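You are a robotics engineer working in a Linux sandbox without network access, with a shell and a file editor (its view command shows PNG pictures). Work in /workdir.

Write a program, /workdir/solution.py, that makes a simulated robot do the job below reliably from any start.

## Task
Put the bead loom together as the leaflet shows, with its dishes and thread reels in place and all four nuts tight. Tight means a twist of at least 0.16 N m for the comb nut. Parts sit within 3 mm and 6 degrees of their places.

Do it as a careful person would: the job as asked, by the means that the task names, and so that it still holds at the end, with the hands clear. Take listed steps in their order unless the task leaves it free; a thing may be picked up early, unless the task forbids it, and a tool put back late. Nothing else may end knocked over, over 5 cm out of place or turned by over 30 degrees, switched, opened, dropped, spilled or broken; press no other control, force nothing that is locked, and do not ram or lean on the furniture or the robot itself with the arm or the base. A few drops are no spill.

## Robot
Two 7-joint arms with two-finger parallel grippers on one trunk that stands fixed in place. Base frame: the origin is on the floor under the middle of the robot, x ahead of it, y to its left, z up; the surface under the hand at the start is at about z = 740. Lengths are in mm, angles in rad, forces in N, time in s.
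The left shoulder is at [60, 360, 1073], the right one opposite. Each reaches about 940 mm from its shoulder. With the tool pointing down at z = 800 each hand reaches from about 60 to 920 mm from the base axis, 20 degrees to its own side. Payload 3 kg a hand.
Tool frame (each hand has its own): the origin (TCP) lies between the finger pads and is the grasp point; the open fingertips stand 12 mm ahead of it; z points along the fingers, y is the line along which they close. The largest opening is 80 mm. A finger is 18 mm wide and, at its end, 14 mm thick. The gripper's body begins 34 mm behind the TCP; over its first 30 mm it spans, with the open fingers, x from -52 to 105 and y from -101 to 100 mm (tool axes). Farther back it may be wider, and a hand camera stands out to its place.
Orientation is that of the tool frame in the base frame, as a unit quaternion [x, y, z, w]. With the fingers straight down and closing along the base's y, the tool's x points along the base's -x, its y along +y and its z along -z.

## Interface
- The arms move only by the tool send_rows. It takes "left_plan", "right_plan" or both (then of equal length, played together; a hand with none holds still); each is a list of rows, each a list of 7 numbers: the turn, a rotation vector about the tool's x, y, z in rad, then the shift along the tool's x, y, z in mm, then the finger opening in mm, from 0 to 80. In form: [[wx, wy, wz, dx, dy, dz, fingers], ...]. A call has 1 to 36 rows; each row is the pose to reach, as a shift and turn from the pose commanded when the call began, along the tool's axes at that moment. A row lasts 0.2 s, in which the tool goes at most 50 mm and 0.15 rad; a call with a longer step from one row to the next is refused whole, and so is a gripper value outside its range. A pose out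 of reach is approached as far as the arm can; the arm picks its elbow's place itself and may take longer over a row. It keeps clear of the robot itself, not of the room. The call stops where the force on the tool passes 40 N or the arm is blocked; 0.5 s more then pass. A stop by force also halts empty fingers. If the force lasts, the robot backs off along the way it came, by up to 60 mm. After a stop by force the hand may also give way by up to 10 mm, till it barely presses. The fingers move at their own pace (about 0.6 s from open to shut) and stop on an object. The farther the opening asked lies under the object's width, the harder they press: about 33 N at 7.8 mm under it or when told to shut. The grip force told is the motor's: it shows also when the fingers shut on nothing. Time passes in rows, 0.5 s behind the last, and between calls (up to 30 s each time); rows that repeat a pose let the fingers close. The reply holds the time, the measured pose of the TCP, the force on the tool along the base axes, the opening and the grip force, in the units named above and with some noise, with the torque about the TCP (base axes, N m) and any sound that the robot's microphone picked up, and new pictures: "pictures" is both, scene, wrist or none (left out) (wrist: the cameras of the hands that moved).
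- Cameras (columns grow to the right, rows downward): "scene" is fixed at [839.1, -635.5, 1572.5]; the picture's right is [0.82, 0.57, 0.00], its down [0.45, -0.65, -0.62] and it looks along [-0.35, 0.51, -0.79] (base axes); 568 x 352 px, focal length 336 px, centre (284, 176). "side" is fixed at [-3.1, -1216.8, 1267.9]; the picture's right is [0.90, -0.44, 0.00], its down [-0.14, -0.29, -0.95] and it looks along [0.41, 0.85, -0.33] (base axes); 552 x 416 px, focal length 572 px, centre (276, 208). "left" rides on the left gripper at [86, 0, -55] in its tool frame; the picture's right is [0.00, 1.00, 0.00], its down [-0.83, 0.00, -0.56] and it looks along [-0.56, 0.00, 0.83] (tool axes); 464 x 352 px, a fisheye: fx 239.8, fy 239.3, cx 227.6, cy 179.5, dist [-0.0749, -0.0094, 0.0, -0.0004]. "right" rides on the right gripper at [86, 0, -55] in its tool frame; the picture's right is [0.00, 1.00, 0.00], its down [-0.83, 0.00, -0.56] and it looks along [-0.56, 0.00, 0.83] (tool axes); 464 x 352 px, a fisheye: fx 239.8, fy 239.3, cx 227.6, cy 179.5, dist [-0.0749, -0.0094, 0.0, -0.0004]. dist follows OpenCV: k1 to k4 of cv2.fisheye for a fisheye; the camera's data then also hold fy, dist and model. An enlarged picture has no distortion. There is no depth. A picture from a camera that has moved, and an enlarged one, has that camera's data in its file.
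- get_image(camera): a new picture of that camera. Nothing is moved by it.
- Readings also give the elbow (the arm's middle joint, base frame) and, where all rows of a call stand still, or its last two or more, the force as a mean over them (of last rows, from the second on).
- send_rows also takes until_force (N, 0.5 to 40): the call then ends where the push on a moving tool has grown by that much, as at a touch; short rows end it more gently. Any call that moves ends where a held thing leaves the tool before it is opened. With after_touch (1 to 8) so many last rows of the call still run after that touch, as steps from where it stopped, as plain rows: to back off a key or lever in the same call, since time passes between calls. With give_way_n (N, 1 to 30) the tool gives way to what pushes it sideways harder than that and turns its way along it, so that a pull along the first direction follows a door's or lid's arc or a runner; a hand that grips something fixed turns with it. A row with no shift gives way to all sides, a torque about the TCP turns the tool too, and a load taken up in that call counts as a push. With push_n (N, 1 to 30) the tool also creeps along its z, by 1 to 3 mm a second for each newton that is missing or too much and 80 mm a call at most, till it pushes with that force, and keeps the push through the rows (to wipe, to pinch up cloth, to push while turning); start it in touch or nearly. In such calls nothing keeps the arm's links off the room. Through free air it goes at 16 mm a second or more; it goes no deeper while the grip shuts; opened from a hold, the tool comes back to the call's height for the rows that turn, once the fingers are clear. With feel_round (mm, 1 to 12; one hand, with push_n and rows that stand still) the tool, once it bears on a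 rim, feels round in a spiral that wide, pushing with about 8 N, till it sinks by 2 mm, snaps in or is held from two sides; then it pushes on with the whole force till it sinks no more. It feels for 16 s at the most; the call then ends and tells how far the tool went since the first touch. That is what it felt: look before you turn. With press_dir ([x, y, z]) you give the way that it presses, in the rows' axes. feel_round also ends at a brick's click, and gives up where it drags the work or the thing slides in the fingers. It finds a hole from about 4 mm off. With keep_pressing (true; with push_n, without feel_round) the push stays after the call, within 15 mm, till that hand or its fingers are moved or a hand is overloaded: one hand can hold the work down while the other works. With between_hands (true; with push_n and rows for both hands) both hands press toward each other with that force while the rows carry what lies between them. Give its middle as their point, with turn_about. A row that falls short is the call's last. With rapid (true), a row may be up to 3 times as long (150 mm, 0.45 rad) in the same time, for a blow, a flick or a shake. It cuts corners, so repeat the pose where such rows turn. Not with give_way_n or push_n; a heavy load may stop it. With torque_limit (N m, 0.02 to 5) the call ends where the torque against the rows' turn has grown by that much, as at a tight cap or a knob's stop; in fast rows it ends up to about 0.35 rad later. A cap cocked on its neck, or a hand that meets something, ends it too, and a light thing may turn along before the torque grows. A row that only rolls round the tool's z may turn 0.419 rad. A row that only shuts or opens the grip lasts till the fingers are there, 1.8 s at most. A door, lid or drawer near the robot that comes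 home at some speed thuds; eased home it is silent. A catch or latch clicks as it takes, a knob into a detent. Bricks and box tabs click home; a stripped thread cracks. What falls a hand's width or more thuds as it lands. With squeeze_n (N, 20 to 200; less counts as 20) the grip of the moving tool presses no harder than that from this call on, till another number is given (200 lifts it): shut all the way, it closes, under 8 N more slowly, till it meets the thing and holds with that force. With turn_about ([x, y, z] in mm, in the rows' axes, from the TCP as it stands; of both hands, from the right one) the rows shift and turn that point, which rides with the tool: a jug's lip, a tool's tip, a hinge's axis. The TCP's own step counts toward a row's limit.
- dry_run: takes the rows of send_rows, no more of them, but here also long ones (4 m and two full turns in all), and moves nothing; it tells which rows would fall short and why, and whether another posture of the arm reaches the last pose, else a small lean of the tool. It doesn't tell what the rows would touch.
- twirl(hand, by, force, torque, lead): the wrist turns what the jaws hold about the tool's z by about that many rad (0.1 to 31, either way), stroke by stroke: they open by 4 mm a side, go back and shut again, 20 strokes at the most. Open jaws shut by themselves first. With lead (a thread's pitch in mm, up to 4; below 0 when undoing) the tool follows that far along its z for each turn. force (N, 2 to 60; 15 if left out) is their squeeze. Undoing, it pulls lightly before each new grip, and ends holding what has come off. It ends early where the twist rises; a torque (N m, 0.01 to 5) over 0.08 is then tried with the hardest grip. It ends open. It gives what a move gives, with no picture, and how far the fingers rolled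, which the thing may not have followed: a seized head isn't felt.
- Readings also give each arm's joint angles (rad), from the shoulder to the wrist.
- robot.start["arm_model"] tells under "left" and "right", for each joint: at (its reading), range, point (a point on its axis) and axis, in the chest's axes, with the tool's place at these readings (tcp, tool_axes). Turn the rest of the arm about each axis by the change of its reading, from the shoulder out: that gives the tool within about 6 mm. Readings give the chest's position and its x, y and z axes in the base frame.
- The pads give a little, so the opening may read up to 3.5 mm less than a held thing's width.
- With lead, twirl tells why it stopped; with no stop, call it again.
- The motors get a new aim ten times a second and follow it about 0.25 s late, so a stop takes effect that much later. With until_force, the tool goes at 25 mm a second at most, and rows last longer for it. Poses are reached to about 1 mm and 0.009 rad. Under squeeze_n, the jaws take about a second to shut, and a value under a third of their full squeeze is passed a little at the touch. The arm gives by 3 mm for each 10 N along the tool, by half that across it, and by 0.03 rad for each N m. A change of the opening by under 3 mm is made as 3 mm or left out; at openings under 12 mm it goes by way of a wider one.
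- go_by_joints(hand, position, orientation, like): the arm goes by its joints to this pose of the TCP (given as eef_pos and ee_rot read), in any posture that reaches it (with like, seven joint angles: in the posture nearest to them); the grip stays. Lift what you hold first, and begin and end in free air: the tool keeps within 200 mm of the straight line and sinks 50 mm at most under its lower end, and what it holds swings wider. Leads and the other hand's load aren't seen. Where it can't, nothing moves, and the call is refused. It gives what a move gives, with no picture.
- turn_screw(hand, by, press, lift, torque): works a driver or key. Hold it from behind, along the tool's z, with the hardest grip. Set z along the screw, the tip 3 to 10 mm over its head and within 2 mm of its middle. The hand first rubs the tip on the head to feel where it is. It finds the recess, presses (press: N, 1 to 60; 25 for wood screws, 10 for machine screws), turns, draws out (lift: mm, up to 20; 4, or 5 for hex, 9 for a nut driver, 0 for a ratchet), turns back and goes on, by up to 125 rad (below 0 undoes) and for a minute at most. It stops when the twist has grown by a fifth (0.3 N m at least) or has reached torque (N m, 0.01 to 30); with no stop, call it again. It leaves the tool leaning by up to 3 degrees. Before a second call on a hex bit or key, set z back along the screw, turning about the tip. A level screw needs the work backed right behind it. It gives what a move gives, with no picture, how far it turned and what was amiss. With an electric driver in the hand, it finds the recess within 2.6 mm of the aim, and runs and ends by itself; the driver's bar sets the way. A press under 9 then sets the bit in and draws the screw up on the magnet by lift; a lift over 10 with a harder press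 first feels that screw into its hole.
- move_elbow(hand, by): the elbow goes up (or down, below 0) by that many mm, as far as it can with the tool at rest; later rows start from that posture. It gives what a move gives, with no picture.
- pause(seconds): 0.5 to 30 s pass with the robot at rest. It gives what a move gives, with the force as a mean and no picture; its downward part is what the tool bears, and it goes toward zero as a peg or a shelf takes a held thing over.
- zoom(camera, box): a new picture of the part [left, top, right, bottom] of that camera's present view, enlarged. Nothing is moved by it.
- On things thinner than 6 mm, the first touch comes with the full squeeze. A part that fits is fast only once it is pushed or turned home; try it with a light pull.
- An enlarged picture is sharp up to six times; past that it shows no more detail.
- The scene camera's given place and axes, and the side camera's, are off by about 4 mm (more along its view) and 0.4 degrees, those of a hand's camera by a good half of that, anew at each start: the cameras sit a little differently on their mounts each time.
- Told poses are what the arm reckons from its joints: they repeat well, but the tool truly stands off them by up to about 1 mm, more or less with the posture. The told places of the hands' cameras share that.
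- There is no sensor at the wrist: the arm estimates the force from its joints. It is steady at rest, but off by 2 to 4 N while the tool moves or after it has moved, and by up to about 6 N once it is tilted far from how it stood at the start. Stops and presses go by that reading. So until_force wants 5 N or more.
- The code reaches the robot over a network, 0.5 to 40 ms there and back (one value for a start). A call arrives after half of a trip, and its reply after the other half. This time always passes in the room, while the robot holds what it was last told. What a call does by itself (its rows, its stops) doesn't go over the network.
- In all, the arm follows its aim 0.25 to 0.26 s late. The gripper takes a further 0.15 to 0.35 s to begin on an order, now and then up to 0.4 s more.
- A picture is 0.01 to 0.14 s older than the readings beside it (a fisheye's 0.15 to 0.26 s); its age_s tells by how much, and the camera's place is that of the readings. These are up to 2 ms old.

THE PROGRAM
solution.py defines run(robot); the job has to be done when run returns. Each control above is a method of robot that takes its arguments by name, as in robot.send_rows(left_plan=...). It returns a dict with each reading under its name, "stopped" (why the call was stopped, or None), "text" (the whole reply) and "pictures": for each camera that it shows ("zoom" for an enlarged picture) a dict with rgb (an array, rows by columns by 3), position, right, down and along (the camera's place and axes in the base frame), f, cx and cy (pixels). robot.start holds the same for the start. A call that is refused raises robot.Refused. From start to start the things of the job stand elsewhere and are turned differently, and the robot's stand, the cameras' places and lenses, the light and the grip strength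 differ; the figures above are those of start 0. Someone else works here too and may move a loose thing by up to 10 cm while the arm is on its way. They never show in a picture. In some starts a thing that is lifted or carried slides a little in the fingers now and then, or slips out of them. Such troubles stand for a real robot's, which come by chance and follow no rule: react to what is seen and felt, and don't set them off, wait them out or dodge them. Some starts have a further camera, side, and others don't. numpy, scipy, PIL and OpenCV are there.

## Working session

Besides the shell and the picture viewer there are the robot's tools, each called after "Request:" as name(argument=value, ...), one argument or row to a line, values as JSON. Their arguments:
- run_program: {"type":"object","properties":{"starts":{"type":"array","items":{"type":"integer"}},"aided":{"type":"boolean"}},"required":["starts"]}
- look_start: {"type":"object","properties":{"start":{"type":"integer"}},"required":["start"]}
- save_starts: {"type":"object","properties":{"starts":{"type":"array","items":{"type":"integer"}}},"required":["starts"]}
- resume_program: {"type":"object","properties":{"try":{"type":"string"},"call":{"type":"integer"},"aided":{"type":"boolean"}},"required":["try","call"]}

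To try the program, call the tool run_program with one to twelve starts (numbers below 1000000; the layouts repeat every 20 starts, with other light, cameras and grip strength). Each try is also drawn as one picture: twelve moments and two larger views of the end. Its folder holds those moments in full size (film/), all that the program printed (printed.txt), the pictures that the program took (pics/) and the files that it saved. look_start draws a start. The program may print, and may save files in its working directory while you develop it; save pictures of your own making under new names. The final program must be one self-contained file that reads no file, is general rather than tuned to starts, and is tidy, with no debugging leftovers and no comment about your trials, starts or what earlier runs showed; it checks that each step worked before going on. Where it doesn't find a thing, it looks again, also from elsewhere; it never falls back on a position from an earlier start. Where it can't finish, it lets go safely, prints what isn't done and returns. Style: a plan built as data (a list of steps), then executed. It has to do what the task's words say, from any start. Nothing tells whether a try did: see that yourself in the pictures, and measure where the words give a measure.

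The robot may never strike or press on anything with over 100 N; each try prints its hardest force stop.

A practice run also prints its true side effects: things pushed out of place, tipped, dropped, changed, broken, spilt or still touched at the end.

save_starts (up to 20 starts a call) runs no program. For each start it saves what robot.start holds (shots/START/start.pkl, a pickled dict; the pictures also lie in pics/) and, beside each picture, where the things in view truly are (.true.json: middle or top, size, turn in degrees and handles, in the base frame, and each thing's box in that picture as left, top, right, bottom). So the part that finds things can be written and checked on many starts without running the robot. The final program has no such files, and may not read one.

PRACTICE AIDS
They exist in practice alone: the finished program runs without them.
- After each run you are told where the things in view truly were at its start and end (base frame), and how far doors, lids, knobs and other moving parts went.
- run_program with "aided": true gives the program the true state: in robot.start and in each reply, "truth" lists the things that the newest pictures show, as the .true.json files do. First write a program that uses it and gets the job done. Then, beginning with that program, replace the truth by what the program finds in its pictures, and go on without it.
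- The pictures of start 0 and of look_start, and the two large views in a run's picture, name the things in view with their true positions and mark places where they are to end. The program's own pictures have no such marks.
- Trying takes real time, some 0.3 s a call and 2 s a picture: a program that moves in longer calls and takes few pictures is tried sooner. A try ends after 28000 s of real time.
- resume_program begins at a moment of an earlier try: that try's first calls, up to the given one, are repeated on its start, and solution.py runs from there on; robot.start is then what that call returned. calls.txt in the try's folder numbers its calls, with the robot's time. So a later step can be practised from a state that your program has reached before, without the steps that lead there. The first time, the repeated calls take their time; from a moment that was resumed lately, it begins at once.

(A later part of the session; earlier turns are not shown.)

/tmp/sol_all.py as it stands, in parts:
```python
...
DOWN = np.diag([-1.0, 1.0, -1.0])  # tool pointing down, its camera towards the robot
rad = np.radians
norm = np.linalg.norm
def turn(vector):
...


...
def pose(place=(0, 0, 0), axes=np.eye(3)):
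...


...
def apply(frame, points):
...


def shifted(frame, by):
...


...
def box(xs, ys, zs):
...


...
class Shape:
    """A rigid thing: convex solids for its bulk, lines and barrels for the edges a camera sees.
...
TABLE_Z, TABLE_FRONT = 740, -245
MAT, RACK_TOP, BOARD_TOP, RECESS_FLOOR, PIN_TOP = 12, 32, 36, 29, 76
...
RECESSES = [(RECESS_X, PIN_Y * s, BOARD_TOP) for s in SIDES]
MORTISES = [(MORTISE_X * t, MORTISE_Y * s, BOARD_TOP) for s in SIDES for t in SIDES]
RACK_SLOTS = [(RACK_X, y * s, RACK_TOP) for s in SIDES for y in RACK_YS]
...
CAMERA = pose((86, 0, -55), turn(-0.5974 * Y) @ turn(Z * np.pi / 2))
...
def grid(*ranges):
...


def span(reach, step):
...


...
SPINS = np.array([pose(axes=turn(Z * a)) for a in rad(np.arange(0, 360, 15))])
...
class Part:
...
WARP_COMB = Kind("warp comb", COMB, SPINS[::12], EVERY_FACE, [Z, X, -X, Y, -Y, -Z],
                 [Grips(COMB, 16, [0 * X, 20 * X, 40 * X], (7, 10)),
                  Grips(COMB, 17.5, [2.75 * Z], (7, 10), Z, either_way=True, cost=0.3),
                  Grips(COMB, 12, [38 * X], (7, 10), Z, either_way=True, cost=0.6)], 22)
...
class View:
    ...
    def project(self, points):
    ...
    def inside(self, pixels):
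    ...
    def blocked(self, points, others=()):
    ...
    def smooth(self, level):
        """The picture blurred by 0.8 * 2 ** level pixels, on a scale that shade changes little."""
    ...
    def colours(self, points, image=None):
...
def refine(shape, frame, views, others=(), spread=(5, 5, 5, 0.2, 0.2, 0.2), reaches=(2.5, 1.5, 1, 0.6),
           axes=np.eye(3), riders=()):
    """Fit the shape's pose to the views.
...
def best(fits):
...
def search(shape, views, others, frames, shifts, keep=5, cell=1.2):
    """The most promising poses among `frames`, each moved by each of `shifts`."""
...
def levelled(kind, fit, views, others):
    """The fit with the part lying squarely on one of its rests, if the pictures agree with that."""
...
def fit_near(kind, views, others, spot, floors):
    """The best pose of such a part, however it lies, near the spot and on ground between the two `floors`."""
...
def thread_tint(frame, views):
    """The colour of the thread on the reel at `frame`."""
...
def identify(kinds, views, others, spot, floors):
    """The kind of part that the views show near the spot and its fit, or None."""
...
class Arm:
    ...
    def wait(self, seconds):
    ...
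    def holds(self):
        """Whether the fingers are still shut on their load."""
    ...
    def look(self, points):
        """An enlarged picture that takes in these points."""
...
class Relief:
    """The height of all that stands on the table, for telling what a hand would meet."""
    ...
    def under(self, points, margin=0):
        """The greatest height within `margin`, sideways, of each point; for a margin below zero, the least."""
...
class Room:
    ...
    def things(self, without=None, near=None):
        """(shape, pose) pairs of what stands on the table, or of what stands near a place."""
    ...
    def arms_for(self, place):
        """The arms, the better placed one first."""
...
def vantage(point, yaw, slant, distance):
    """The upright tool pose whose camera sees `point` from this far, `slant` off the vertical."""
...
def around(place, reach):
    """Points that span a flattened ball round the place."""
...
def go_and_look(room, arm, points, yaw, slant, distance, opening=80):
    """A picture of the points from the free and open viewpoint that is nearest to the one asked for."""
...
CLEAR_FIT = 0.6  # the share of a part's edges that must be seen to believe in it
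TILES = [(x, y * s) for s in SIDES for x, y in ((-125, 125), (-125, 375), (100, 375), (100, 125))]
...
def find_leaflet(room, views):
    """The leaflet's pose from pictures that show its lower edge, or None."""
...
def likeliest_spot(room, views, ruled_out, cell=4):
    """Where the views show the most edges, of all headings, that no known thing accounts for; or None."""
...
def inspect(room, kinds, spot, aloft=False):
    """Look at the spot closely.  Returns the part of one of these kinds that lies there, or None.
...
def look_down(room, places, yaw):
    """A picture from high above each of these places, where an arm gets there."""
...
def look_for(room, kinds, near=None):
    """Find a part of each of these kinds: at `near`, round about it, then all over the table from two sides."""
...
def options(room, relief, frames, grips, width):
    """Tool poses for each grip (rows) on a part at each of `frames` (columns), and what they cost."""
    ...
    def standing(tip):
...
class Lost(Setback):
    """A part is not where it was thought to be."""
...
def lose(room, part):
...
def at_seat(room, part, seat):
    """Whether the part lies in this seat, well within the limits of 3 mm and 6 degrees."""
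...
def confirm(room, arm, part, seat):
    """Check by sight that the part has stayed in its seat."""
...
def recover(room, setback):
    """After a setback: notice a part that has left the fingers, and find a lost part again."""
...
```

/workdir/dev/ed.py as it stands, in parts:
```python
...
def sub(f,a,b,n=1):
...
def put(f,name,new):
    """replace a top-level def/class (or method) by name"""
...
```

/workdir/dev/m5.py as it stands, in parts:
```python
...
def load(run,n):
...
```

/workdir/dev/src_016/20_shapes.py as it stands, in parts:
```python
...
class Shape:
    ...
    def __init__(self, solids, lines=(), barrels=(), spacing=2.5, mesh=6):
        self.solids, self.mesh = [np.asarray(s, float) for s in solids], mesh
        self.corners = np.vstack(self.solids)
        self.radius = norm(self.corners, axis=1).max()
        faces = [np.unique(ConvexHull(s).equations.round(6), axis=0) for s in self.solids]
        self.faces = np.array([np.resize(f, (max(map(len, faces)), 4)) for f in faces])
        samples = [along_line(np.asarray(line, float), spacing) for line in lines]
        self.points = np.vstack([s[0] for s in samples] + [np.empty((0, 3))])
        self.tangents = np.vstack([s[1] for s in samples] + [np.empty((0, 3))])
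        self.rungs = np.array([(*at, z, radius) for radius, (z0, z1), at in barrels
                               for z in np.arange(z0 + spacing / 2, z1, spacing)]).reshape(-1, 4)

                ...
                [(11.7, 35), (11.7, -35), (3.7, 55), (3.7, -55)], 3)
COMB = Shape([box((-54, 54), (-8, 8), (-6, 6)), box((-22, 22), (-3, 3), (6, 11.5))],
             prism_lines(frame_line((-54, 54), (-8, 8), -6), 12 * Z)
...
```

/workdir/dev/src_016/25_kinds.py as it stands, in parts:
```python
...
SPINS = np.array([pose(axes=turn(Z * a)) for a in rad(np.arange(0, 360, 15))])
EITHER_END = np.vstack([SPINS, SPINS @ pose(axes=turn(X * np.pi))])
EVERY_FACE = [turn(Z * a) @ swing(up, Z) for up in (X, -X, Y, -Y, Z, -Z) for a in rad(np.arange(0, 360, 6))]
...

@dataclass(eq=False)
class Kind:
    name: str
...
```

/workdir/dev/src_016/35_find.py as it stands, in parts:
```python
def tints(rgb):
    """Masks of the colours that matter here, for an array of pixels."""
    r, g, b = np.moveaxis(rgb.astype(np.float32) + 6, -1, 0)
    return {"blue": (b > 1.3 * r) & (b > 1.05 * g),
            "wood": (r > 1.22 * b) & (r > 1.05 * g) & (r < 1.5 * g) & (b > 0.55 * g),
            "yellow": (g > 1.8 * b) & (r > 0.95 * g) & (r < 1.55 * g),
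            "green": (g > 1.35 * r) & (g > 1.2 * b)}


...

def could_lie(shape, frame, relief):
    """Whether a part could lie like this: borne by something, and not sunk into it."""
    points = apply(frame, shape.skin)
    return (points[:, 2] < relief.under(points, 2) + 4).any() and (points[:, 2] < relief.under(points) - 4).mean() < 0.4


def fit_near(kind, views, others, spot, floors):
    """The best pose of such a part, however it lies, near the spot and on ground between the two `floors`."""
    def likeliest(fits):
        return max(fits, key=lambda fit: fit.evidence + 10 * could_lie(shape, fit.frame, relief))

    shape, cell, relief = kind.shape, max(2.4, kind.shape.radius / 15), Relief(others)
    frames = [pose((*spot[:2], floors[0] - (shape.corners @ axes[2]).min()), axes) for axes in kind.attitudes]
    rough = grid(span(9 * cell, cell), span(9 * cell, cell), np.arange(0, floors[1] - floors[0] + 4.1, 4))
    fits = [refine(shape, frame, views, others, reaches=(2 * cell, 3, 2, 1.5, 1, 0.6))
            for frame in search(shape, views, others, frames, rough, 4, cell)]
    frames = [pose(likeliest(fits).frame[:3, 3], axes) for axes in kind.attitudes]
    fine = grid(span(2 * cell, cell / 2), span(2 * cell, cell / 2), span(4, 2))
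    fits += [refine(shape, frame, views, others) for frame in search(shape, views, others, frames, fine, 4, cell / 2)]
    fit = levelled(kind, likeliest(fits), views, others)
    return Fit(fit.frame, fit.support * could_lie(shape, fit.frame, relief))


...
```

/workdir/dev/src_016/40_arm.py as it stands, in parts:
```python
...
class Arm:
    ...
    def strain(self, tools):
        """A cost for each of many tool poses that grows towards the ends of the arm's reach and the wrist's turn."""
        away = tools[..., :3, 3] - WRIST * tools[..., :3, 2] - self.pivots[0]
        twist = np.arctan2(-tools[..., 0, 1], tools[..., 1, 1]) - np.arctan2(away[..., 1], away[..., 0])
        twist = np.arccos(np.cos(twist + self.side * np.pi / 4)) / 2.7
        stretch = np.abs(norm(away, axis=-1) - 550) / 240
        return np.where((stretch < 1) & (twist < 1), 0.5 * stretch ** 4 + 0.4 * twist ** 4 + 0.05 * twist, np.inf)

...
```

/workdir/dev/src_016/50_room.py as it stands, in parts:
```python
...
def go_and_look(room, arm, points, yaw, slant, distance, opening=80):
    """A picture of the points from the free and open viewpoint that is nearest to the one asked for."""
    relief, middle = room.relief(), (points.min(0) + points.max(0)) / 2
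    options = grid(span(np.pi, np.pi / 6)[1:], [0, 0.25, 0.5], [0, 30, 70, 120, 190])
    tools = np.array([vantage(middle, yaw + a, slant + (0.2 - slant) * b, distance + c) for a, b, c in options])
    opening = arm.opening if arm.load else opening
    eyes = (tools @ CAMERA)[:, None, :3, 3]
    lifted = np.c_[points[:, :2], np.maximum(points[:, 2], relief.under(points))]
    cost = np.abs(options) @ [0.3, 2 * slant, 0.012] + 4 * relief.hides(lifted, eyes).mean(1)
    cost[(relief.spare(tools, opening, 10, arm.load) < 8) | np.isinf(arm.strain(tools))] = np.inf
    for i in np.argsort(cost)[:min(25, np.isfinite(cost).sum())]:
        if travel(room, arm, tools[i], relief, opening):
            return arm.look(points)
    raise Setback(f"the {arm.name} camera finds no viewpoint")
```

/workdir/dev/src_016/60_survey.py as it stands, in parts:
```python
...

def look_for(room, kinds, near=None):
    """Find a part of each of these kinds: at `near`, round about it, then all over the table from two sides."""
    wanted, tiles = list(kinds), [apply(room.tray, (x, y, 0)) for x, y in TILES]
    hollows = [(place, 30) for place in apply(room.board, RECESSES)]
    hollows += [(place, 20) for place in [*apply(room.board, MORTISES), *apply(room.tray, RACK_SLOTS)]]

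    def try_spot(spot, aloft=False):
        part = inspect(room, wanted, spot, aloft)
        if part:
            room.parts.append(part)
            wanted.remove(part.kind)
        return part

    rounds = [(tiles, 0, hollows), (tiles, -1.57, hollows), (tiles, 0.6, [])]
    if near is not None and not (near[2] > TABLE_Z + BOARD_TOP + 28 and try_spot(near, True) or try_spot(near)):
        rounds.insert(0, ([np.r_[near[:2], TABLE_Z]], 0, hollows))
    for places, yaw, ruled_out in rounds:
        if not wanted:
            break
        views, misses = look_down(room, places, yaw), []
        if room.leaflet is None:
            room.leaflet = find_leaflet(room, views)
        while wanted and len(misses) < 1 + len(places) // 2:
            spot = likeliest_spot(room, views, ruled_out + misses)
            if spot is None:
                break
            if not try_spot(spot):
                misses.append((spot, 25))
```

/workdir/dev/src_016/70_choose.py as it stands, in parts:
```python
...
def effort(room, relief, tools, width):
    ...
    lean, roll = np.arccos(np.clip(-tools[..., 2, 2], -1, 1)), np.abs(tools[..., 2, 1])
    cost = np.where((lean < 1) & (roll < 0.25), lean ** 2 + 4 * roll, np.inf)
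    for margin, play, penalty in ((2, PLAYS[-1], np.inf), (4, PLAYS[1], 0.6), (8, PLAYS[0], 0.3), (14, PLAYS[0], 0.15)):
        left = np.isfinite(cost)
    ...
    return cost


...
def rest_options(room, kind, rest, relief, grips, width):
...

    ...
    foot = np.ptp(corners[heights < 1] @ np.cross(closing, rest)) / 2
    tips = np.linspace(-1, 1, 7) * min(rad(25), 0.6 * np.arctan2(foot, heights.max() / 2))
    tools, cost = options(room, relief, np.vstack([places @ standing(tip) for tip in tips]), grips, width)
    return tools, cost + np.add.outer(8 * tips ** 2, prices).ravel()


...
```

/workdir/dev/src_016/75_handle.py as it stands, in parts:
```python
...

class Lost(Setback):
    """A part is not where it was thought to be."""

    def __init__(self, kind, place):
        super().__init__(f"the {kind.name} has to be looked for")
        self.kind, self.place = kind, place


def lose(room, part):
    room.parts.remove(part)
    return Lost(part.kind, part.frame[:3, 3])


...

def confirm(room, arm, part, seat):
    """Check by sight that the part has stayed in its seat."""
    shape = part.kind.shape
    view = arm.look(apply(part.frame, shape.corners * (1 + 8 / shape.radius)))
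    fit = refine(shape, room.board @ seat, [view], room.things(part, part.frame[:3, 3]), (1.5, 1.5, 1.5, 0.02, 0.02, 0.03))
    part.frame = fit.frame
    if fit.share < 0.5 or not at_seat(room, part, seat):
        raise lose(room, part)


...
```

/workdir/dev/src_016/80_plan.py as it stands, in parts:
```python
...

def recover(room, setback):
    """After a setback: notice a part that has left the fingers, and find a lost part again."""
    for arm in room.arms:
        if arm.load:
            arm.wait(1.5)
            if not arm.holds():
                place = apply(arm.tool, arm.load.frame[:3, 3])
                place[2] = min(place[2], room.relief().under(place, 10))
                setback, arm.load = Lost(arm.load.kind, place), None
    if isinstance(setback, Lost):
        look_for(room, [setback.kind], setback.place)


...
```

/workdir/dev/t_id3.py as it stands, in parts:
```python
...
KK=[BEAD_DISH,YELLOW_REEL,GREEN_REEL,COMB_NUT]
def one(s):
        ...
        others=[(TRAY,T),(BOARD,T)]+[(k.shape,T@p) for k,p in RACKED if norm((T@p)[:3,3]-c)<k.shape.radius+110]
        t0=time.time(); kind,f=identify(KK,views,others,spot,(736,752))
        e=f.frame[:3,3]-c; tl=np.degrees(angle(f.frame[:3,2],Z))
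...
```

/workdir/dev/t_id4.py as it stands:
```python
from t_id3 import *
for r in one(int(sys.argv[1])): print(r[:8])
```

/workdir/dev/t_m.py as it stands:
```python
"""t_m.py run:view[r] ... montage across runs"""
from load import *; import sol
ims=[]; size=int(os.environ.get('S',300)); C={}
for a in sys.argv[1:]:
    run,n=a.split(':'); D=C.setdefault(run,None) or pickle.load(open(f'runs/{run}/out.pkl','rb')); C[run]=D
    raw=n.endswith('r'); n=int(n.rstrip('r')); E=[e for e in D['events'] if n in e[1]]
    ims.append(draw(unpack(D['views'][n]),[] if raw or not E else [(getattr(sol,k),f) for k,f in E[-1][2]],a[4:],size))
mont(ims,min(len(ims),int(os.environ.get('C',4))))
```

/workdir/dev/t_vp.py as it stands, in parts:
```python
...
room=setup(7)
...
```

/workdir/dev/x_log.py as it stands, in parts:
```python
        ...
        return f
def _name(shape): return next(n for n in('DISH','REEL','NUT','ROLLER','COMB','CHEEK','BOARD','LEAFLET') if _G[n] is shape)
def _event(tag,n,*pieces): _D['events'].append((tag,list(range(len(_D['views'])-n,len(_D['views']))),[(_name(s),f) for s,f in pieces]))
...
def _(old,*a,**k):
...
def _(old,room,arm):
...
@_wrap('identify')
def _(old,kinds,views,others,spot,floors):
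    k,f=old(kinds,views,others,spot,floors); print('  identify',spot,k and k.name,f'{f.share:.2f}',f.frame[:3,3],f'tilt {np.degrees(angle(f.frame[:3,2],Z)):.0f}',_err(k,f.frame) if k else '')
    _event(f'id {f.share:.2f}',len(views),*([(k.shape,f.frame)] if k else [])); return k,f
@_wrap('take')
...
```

```bash
cd /workdir/dev; python - <<'E'
from ed import *
put('35_find','could_lie','''def awkwardness(shape, frame, relief):
    """How unlikely it is that a part lies like this: 0 if it is borne by something and not sunk into it."""
    points = apply(frame, shape.skin)
    floating = (points[:, 2] - relief.under(points, 2)).min()
    if floating > 4 or (points[:, 2] < relief.under(points) - 4).mean() > 0.4:
        return IMPOSSIBLE
    sunk = (relief.under(points, -4) - points[:, 2]).max()
    return np.clip(0.5 * (max(floating, sunk) - 1), 0, 1.2)


def coil_ripple(frame, views, others):
    """How clearly the views show the turns of a comb's coil; below zero they show a plain face in its place."""
    score = 0
    for view, (y, z) in itertools.product(views, ((0, 11.5), (-2.5, 9), (2.5, 9))):
        points = apply(frame, grid(span(19, 0.5), [y], [z]))
        seen = view.inside(view.project(points)) & ~view.blocked(points, [(COMB_BAR, frame), *others])
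        if seen.mean() > 0.7:
            shade = view.colours(points[None], view.smooth(0))[0].mean(1)
            score += np.clip(np.median(np.abs(shade[3:] - shade[:-3])[seen[3:]]) - 2.5, -2.5, 5)
    return score


def right_way_round(kind, frame, views, others):
    """The pose, turned over if the part is a comb and its coil shows on the other side."""
    if kind is WARP_COMB and coil_ripple(frame @ OVER, views, others) > coil_ripple(frame, views, others) + 2:
        return frame @ OVER
    return frame
''')
put('35_find','fit_near','''def fit_near(kind, views, others, spot, floors, hints):
    """The best pose of such a part, however it lies, near the spot and on ground between the two `floors`.

    `hints` are poses that it is likely to have.
    """
    def likeliest(fits):
        return max(fits, key=lambda fit: fit.evidence - awkwardness(shape, fit.frame, relief))

    def centred(place):
        return [pose(place - axes @ shape.middle, axes) for axes in kind.attitudes]

    shape, cell, relief = kind.shape, max(2.4, kind.shape.radius / 15), Relief(others)
    fits = [refine(shape, frame, views, others) for frame in hints]
    for floor in np.arange(floors[0], floors[1] + 1, 44):
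        frames = [shifted(frame, Z * (floor - apply(frame, shape.corners)[:, 2].min())) for frame in centred(spot)]
        rough = grid(span(9 * cell, cell), span(9 * cell, cell), np.arange(0, min(floors[1] - floor, 40) + 4.1, 4))
        fits += [refine(shape, frame, views, others, reaches=(2 * cell, 3, 2, 1.5, 1, 0.6))
                 for frame in search(shape, views, others, frames, rough, 4, cell)]
    frames = centred(apply(likeliest(fits).frame, shape.middle))
    fine = grid(span(2 * cell, cell / 2), span(2 * cell, cell / 2), span(4, 2))
    fits += [refine(shape, frame, views, others) for frame in search(shape, views, others, frames, fine, 4, cell / 2)]
    fits += [refine(shape, likeliest(fits).frame @ pose(Z * rise) @ OVER, views, others) for rise in (0, 4)]
    fit = levelled(kind, likeliest(fits), views, others)
    frame = min([fit.frame] + [fit.frame @ OVER] * (kind is WARP_COMB),
                key=lambda frame: not any(frame[:3, 2] @ hint[:3, 2] > 0.9 for hint in hints))
    frame = right_way_round(kind, frame, views, others)
    return Fit(frame, fit.support * (awkwardness(shape, frame, relief) < IMPOSSIBLE))
''')
sub('35_find','''    frame = min([fit.frame] + [fit.frame @ OVER] * (kind is WARP_COMB),
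                key=lambda frame: not any(frame[:3, 2] @ hint[:3, 2] > 0.9 for hint in hints))
    frame = right_way_round(kind, frame, views, others)
''','''    frame = right_way_round(kind, fit.frame, views, others)
''')
sub('35_find','''        return max(fits, key=lambda fit: fit.evidence - awkwardness(shape, fit.frame, relief))
''','''        return max(fits, key=lambda fit: fit.evidence - awkwardness(shape, fit.frame, relief) + 0.4 * (fit in hinted))
''')
sub('35_find','''    fits = [refine(shape, frame, views, others) for frame in hints]
''','''    hinted = [refine(shape, frame, views, others) for frame in hints]
    fits = list(hinted)
''')
sub('30_vision','''@dataclass
class Fit:''','''@dataclass(eq=False)
class Fit:''')
put('35_find','identify','''def identify(kinds, views, others, spot, floors, guess):
    """The part of one of these kinds that the views show near the spot, if any, and its fit."""
    fits = {shape: fit_near(kind, views, others, spot, floors, [guess.frame] if guess and guess.kind.shape is shape else [])
            for shape, kind in {kind.shape: kind for kind in kinds}.items()}
    fit = best(fits.values())
    for kind in kinds:
        if fits[kind.shape] is fit and (not kind.tint or kind.tint == thread_tint(fit.frame, views)):
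            return Part(kind, fit.frame), fit
    return None, Fit(fit.frame, np.empty(0))
''')
sub('35_find','def tints(rgb):','''IMPOSSIBLE = 10


def tints(rgb):''')
sub('20_shapes','''        self.radius = norm''','''        self.middle = (self.corners.min(0) + self.corners.max(0)) / 2
        self.radius = norm''')
sub('20_shapes','''COMB = Shape([box((-54, 54), (-8, 8), (-6, 6)), box(''','''COMB_BAR = Shape([box((-54, 54), (-8, 8), (-6, 6))])
COMB = Shape([COMB_BAR.corners, box(''')
sub('25_kinds','''EITHER_END = np.vstack([SPINS, SPINS @ pose(axes=turn(X * np.pi))])''','''OVER = pose(axes=turn(X * np.pi))
EITHER_END = np.vstack([SPINS, SPINS @ OVER])''')
put('60_survey','inspect','''def inspect(room, kinds, spot, ceiling, guess=None):
    """Look at the spot closely.  Returns the part of one of these kinds that lies there, or None.

    The part is sought on the ground and on whatever stands there, up to the height `ceiling`.
    """
    reach, ground = 20 + max(1.3 * kind.shape.radius for kind in kinds), room.ground()
    floors = ground.under(spot, -24) - 4, min(room.relief().under(spot, int(reach) - 12), ceiling)
    floors = floors[0], max(floors[1], min(ground.under(spot, 24), TABLE_Z + BOARD_TOP))
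    spot = np.r_[spot[:2], ground.under(spot) + 12]
    points = np.vstack([around(spot, reach), around(np.r_[spot[:2], max(spot[2], floors[1])], reach)])
    for arm in room.arms_for(spot):
        try:
            views = [go_and_look(room, arm, points, 0, slant, 100 + reach) for slant in (0.15, 0.8)]
            part, fit = identify(kinds, views, room.things(near=spot), spot, floors, guess)
            if 0.5 < fit.share < 0.72:
                spot = apply(fit.frame, part.kind.shape.middle)
                views.append(go_and_look(room, arm, around(spot, reach - 15), -1.57 * arm.side, 0.7, 100 + reach))
                part, fit = identify(kinds, views, room.things(near=spot), spot, floors, part)
            return part if fit.share > CLEAR_FIT else None
        except Setback:
            continue
    return None
''')
put('60_survey','look_for','''def look_for(room, kinds, last=None):
    """Find a part of each of these kinds: where the `last` was seen, round about, then all over the table."""
    wanted, tiles = list(kinds), [apply(room.tray, (x, y, 0)) for x, y in TILES]
    hollows = [(place, 30) for place in apply(room.board, RECESSES)]
    hollows += [(place, 20) for place in [*apply(room.board, MORTISES), *apply(room.tray, RACK_SLOTS)]]
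    rounds = [(tiles, 0, hollows), (tiles, -1.57, hollows), (tiles, 0.6, [])]
    ceiling = np.inf if len(kinds) == 1 else TABLE_Z

    def try_spot(spot, guess=None):
        part = inspect(room, wanted, spot, ceiling, guess)
        if part:
            room.parts.append(part)
            wanted.remove(part.kind)
        return part

    if last:
        place = apply(last.frame, last.kind.shape.middle)
        try_spot(place, last)
        rounds.insert(0, ([np.r_[place[:2], TABLE_Z]], 0, hollows))
    for places, yaw, ruled_out in rounds:
        if not wanted:
            break
        views, misses = look_down(room, places, yaw), []
        if room.leaflet is None:
            room.leaflet = find_leaflet(room, views)
        while wanted and len(misses) < 2 + len(places) // 2:
            spot = likeliest_spot(room, views, ruled_out + misses)
            if spot is None:
                break
            if not try_spot(spot):
                misses.append((spot, 25))
''')
sub('60_survey','''def inspect(room, kinds, spot, ceiling, guess=None):
    """Look at the spot closely.  Returns the part of one of these kinds that lies there, or None.

    The part is sought on the ground and on whatever stands there, up to the height `ceiling`.
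    """
    reach, ground = 20 + max(1.3 * kind.shape.radius for kind in kinds), room.ground()
    floors = ground.under(spot, -24) - 4, min(room.relief().under(spot, int(reach) - 12), ceiling)
    floors = floors[0], max(floors[1], min(ground.under(spot, 24), TABLE_Z + BOARD_TOP))
''','''def inspect(room, kinds, spot, aloft, guess=None):
    """Look at the spot closely.  Returns the part of one of these kinds that lies there, or None.

    The part is sought on the ground and, with `aloft`, also on top of what stands there.
    """
    reach, ground = 20 + max(1.3 * kind.shape.radius for kind in kinds), room.ground()
    floors = [ground.under(spot, -24) - 4, min(ground.under(spot, 24), TABLE_Z + BOARD_TOP)]
    if aloft:
        floors[1] = max(floors[1], min(Relief(room.things()).under(spot, int(reach) - 20), TABLE_Z + 115))
''')
sub('60_survey','''    ceiling = np.inf if len(kinds) == 1 else TABLE_Z
''','')
sub('60_survey','inspect(room, wanted, spot, ceiling, guess)','inspect(room, wanted, spot, len(kinds) == 1, guess)')
put('75_handle','Lost','''class Lost(Setback):
    """A part is not where it was thought to be."""

    def __init__(self, part):
        super().__init__(f"the {part.kind.name} has to be looked for")
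        self.part = part
''')
sub('75_handle','return Lost(part.kind, part.frame[:3, 3])','return Lost(part)')
put('75_handle','confirm','''def confirm(room, arm, part, seat):
    """Check by sight that the part has stayed in its seat."""
    shape, others = part.kind.shape, room.things(part, part.frame[:3, 3])
    view = arm.look(apply(part.frame, shape.corners * (1 + 8 / shape.radius)))
    fit = refine(shape, room.board @ seat, [view], others, (1.5, 1.5, 1.5, 0.02, 0.02, 0.03))
    part.frame = right_way_round(part.kind, fit.frame, [view], others)
    if fit.share < CLEAR_FIT or not at_seat(room, part, seat):
        raise lose(room, part)
''')
put('80_plan','recover','''def recover(room, setback):
    """After a setback: notice a part that has left the fingers, and find a lost part again."""
    for arm in room.arms:
        if arm.load:
            arm.wait(1.5)
            if not arm.holds():
                setback, arm.load = Lost(Part(arm.load.kind, arm.tool @ arm.load.frame)), None
    if isinstance(setback, Lost):
        look_for(room, [setback.part.kind], setback.part)
''')
# viewpoints
put('50_room','vantage','''def vantage(point, yaw, slant, distance, lean):
    """The tool pose whose camera sees `point` from this far, `slant` off the vertical, with the wrist leaning away."""
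    eye = point + distance * turn(Z * yaw) @ [-np.sin(slant), 0, np.cos(slant)]
    axes = turn(Z * yaw) @ turn(Y * lean) @ DOWN
    return pose(eye - axes @ CAMERA[:3, 3], axes)
''')
sub('50_room','''    options = grid(span(np.pi, np.pi / 6)[1:], [0, 0.25, 0.5], [0, 30, 70, 120, 190])
    tools = np.array([vantage(middle, yaw + a, slant + (0.2 - slant) * b, distance + c) for a, b, c in options])
''','''    options = grid(span(np.pi, np.pi / 6)[1:], [0, 0.25, 0.5], [0, 30, 70, 120, 190], [0, 0.35][:1 + (slant < 0.4)])
    tools = np.array([vantage(middle, yaw + a, slant + (0.2 - slant) * b, distance + c, d) for a, b, c, d in options])
''')
sub('50_room','[0.3, 2 * slant, 0.012] +','[0.3, 2 * slant, 0.012, 2] +')
sub('50_room','[:min(25, np.isfinite','[:min(60, np.isfinite')
sub('40_arm','np.abs(norm(away, axis=-1) - 550) / 240','np.abs(norm(away, axis=-1) - 560) / 230')
sub('70_choose','''    tips = np.linspace(-1, 1, 7) * min(rad(25), 0.6 * np.arctan2(foot, heights.max() / 2))
    tools, cost = options(room, relief, np.vstack([places @ standing(tip) for tip in tips]), grips, width)
    return tools, cost + np.add.outer(8 * tips ** 2, prices).ravel()
''','''    steady, tips = min(rad(25), 0.6 * np.arctan2(foot, heights.max() / 2)), np.linspace(-1, 1, 7)
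    tools, cost = options(room, relief, np.vstack([places @ standing(steady * tip) for tip in tips]), grips, width)
    return tools, cost + np.add.outer(1.5 * tips ** 2, prices).ravel()
''')
sub('70_choose','(lean < 1) & (roll < 0.25)','(lean < 1.07) & (roll < 0.25)')
sub('x_log.py','''def _(old,kinds,views,others,spot,floors):
    k,f=old(kinds,views,others,spot,floors); print''','''def _(old,kinds,views,others,spot,floors,guess):
    _D['views'][-1]['ident']=dict(kinds=[k.name for k in kinds],others=[(_name(s),f) for s,f in others],spot=spot,floors=floors,guess=guess and (guess.kind.name,guess.frame),truth=_S['truth'],n=len(views))
    p,f=old(kinds,views,others,spot,floors,guess); k=p and p.kind; print''')
sub('x_log.py',"if k else [])); return k,f","if k else [])); return p,f")
sub('x_log.py',"'CHEEK','BOARD','LEAFLET')","'CHEEK','BOARD','LEAFLET','TRAY')")
sub('t_id3.py','kind,f=identify(KK,views,others,spot,(736,752))','kind,f=identify(KK,views,others,spot,(736,752),None); kind=kind and kind.kind')
E
python t_vp.py 2>&1 | tail -1; OMP_NUM_THREADS=1 python t_id4.py 15 | cut -c1-120;  S=420 C=3 python t_m.py 016_start14:149 016_start14:150r 016_start9:180r
```

```text
TypeError: vantage() missing 1 required positional argument: 'lean'
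(15, 'bead dish', 'bead dish', 0, np.float64(0.0), array([-0.21,  0.05,  0.28]), np.float64(0.89), 4.8)
(15, 'thread reel', 'yellow reel', 0, np.float64(0.0), array([-0.23,  0.17,  0.04]), np.float64(0.88), 5.1)
(15, 'bead dish', 'bead dish', 28, np.float64(27.1), array([-0.51, -0.46,  0.32]), np.float64(0.79), 5.8)
(15, 'thread reel', 'green reel', 0, np.float64(0.0), array([-0.54, -0.21,  0.38]), np.float64(0.85), 5.6)
(15, 'comb nut', 'comb nut', 0, np.float64(0.0), array([-0.32,  0.27, -0.49]), np.float64(0.76), 5.9)
(15, 'comb nut', 'comb nut', 0, np.float64(0.0), array([-0.08,  0.03, -0.4 ]), np.float64(0.76), 5.9)
(15, 'comb nut', 'comb nut', 0, np.float64(1.4), array([0.  , 0.02, 0.44]), np.float64(0.8), 5.7)
(15, 'comb nut', 'comb nut', 90, np.float64(90.0), array([ 0.88,  0.44, -0.48]), np.float64(0.81), 5.3)
```

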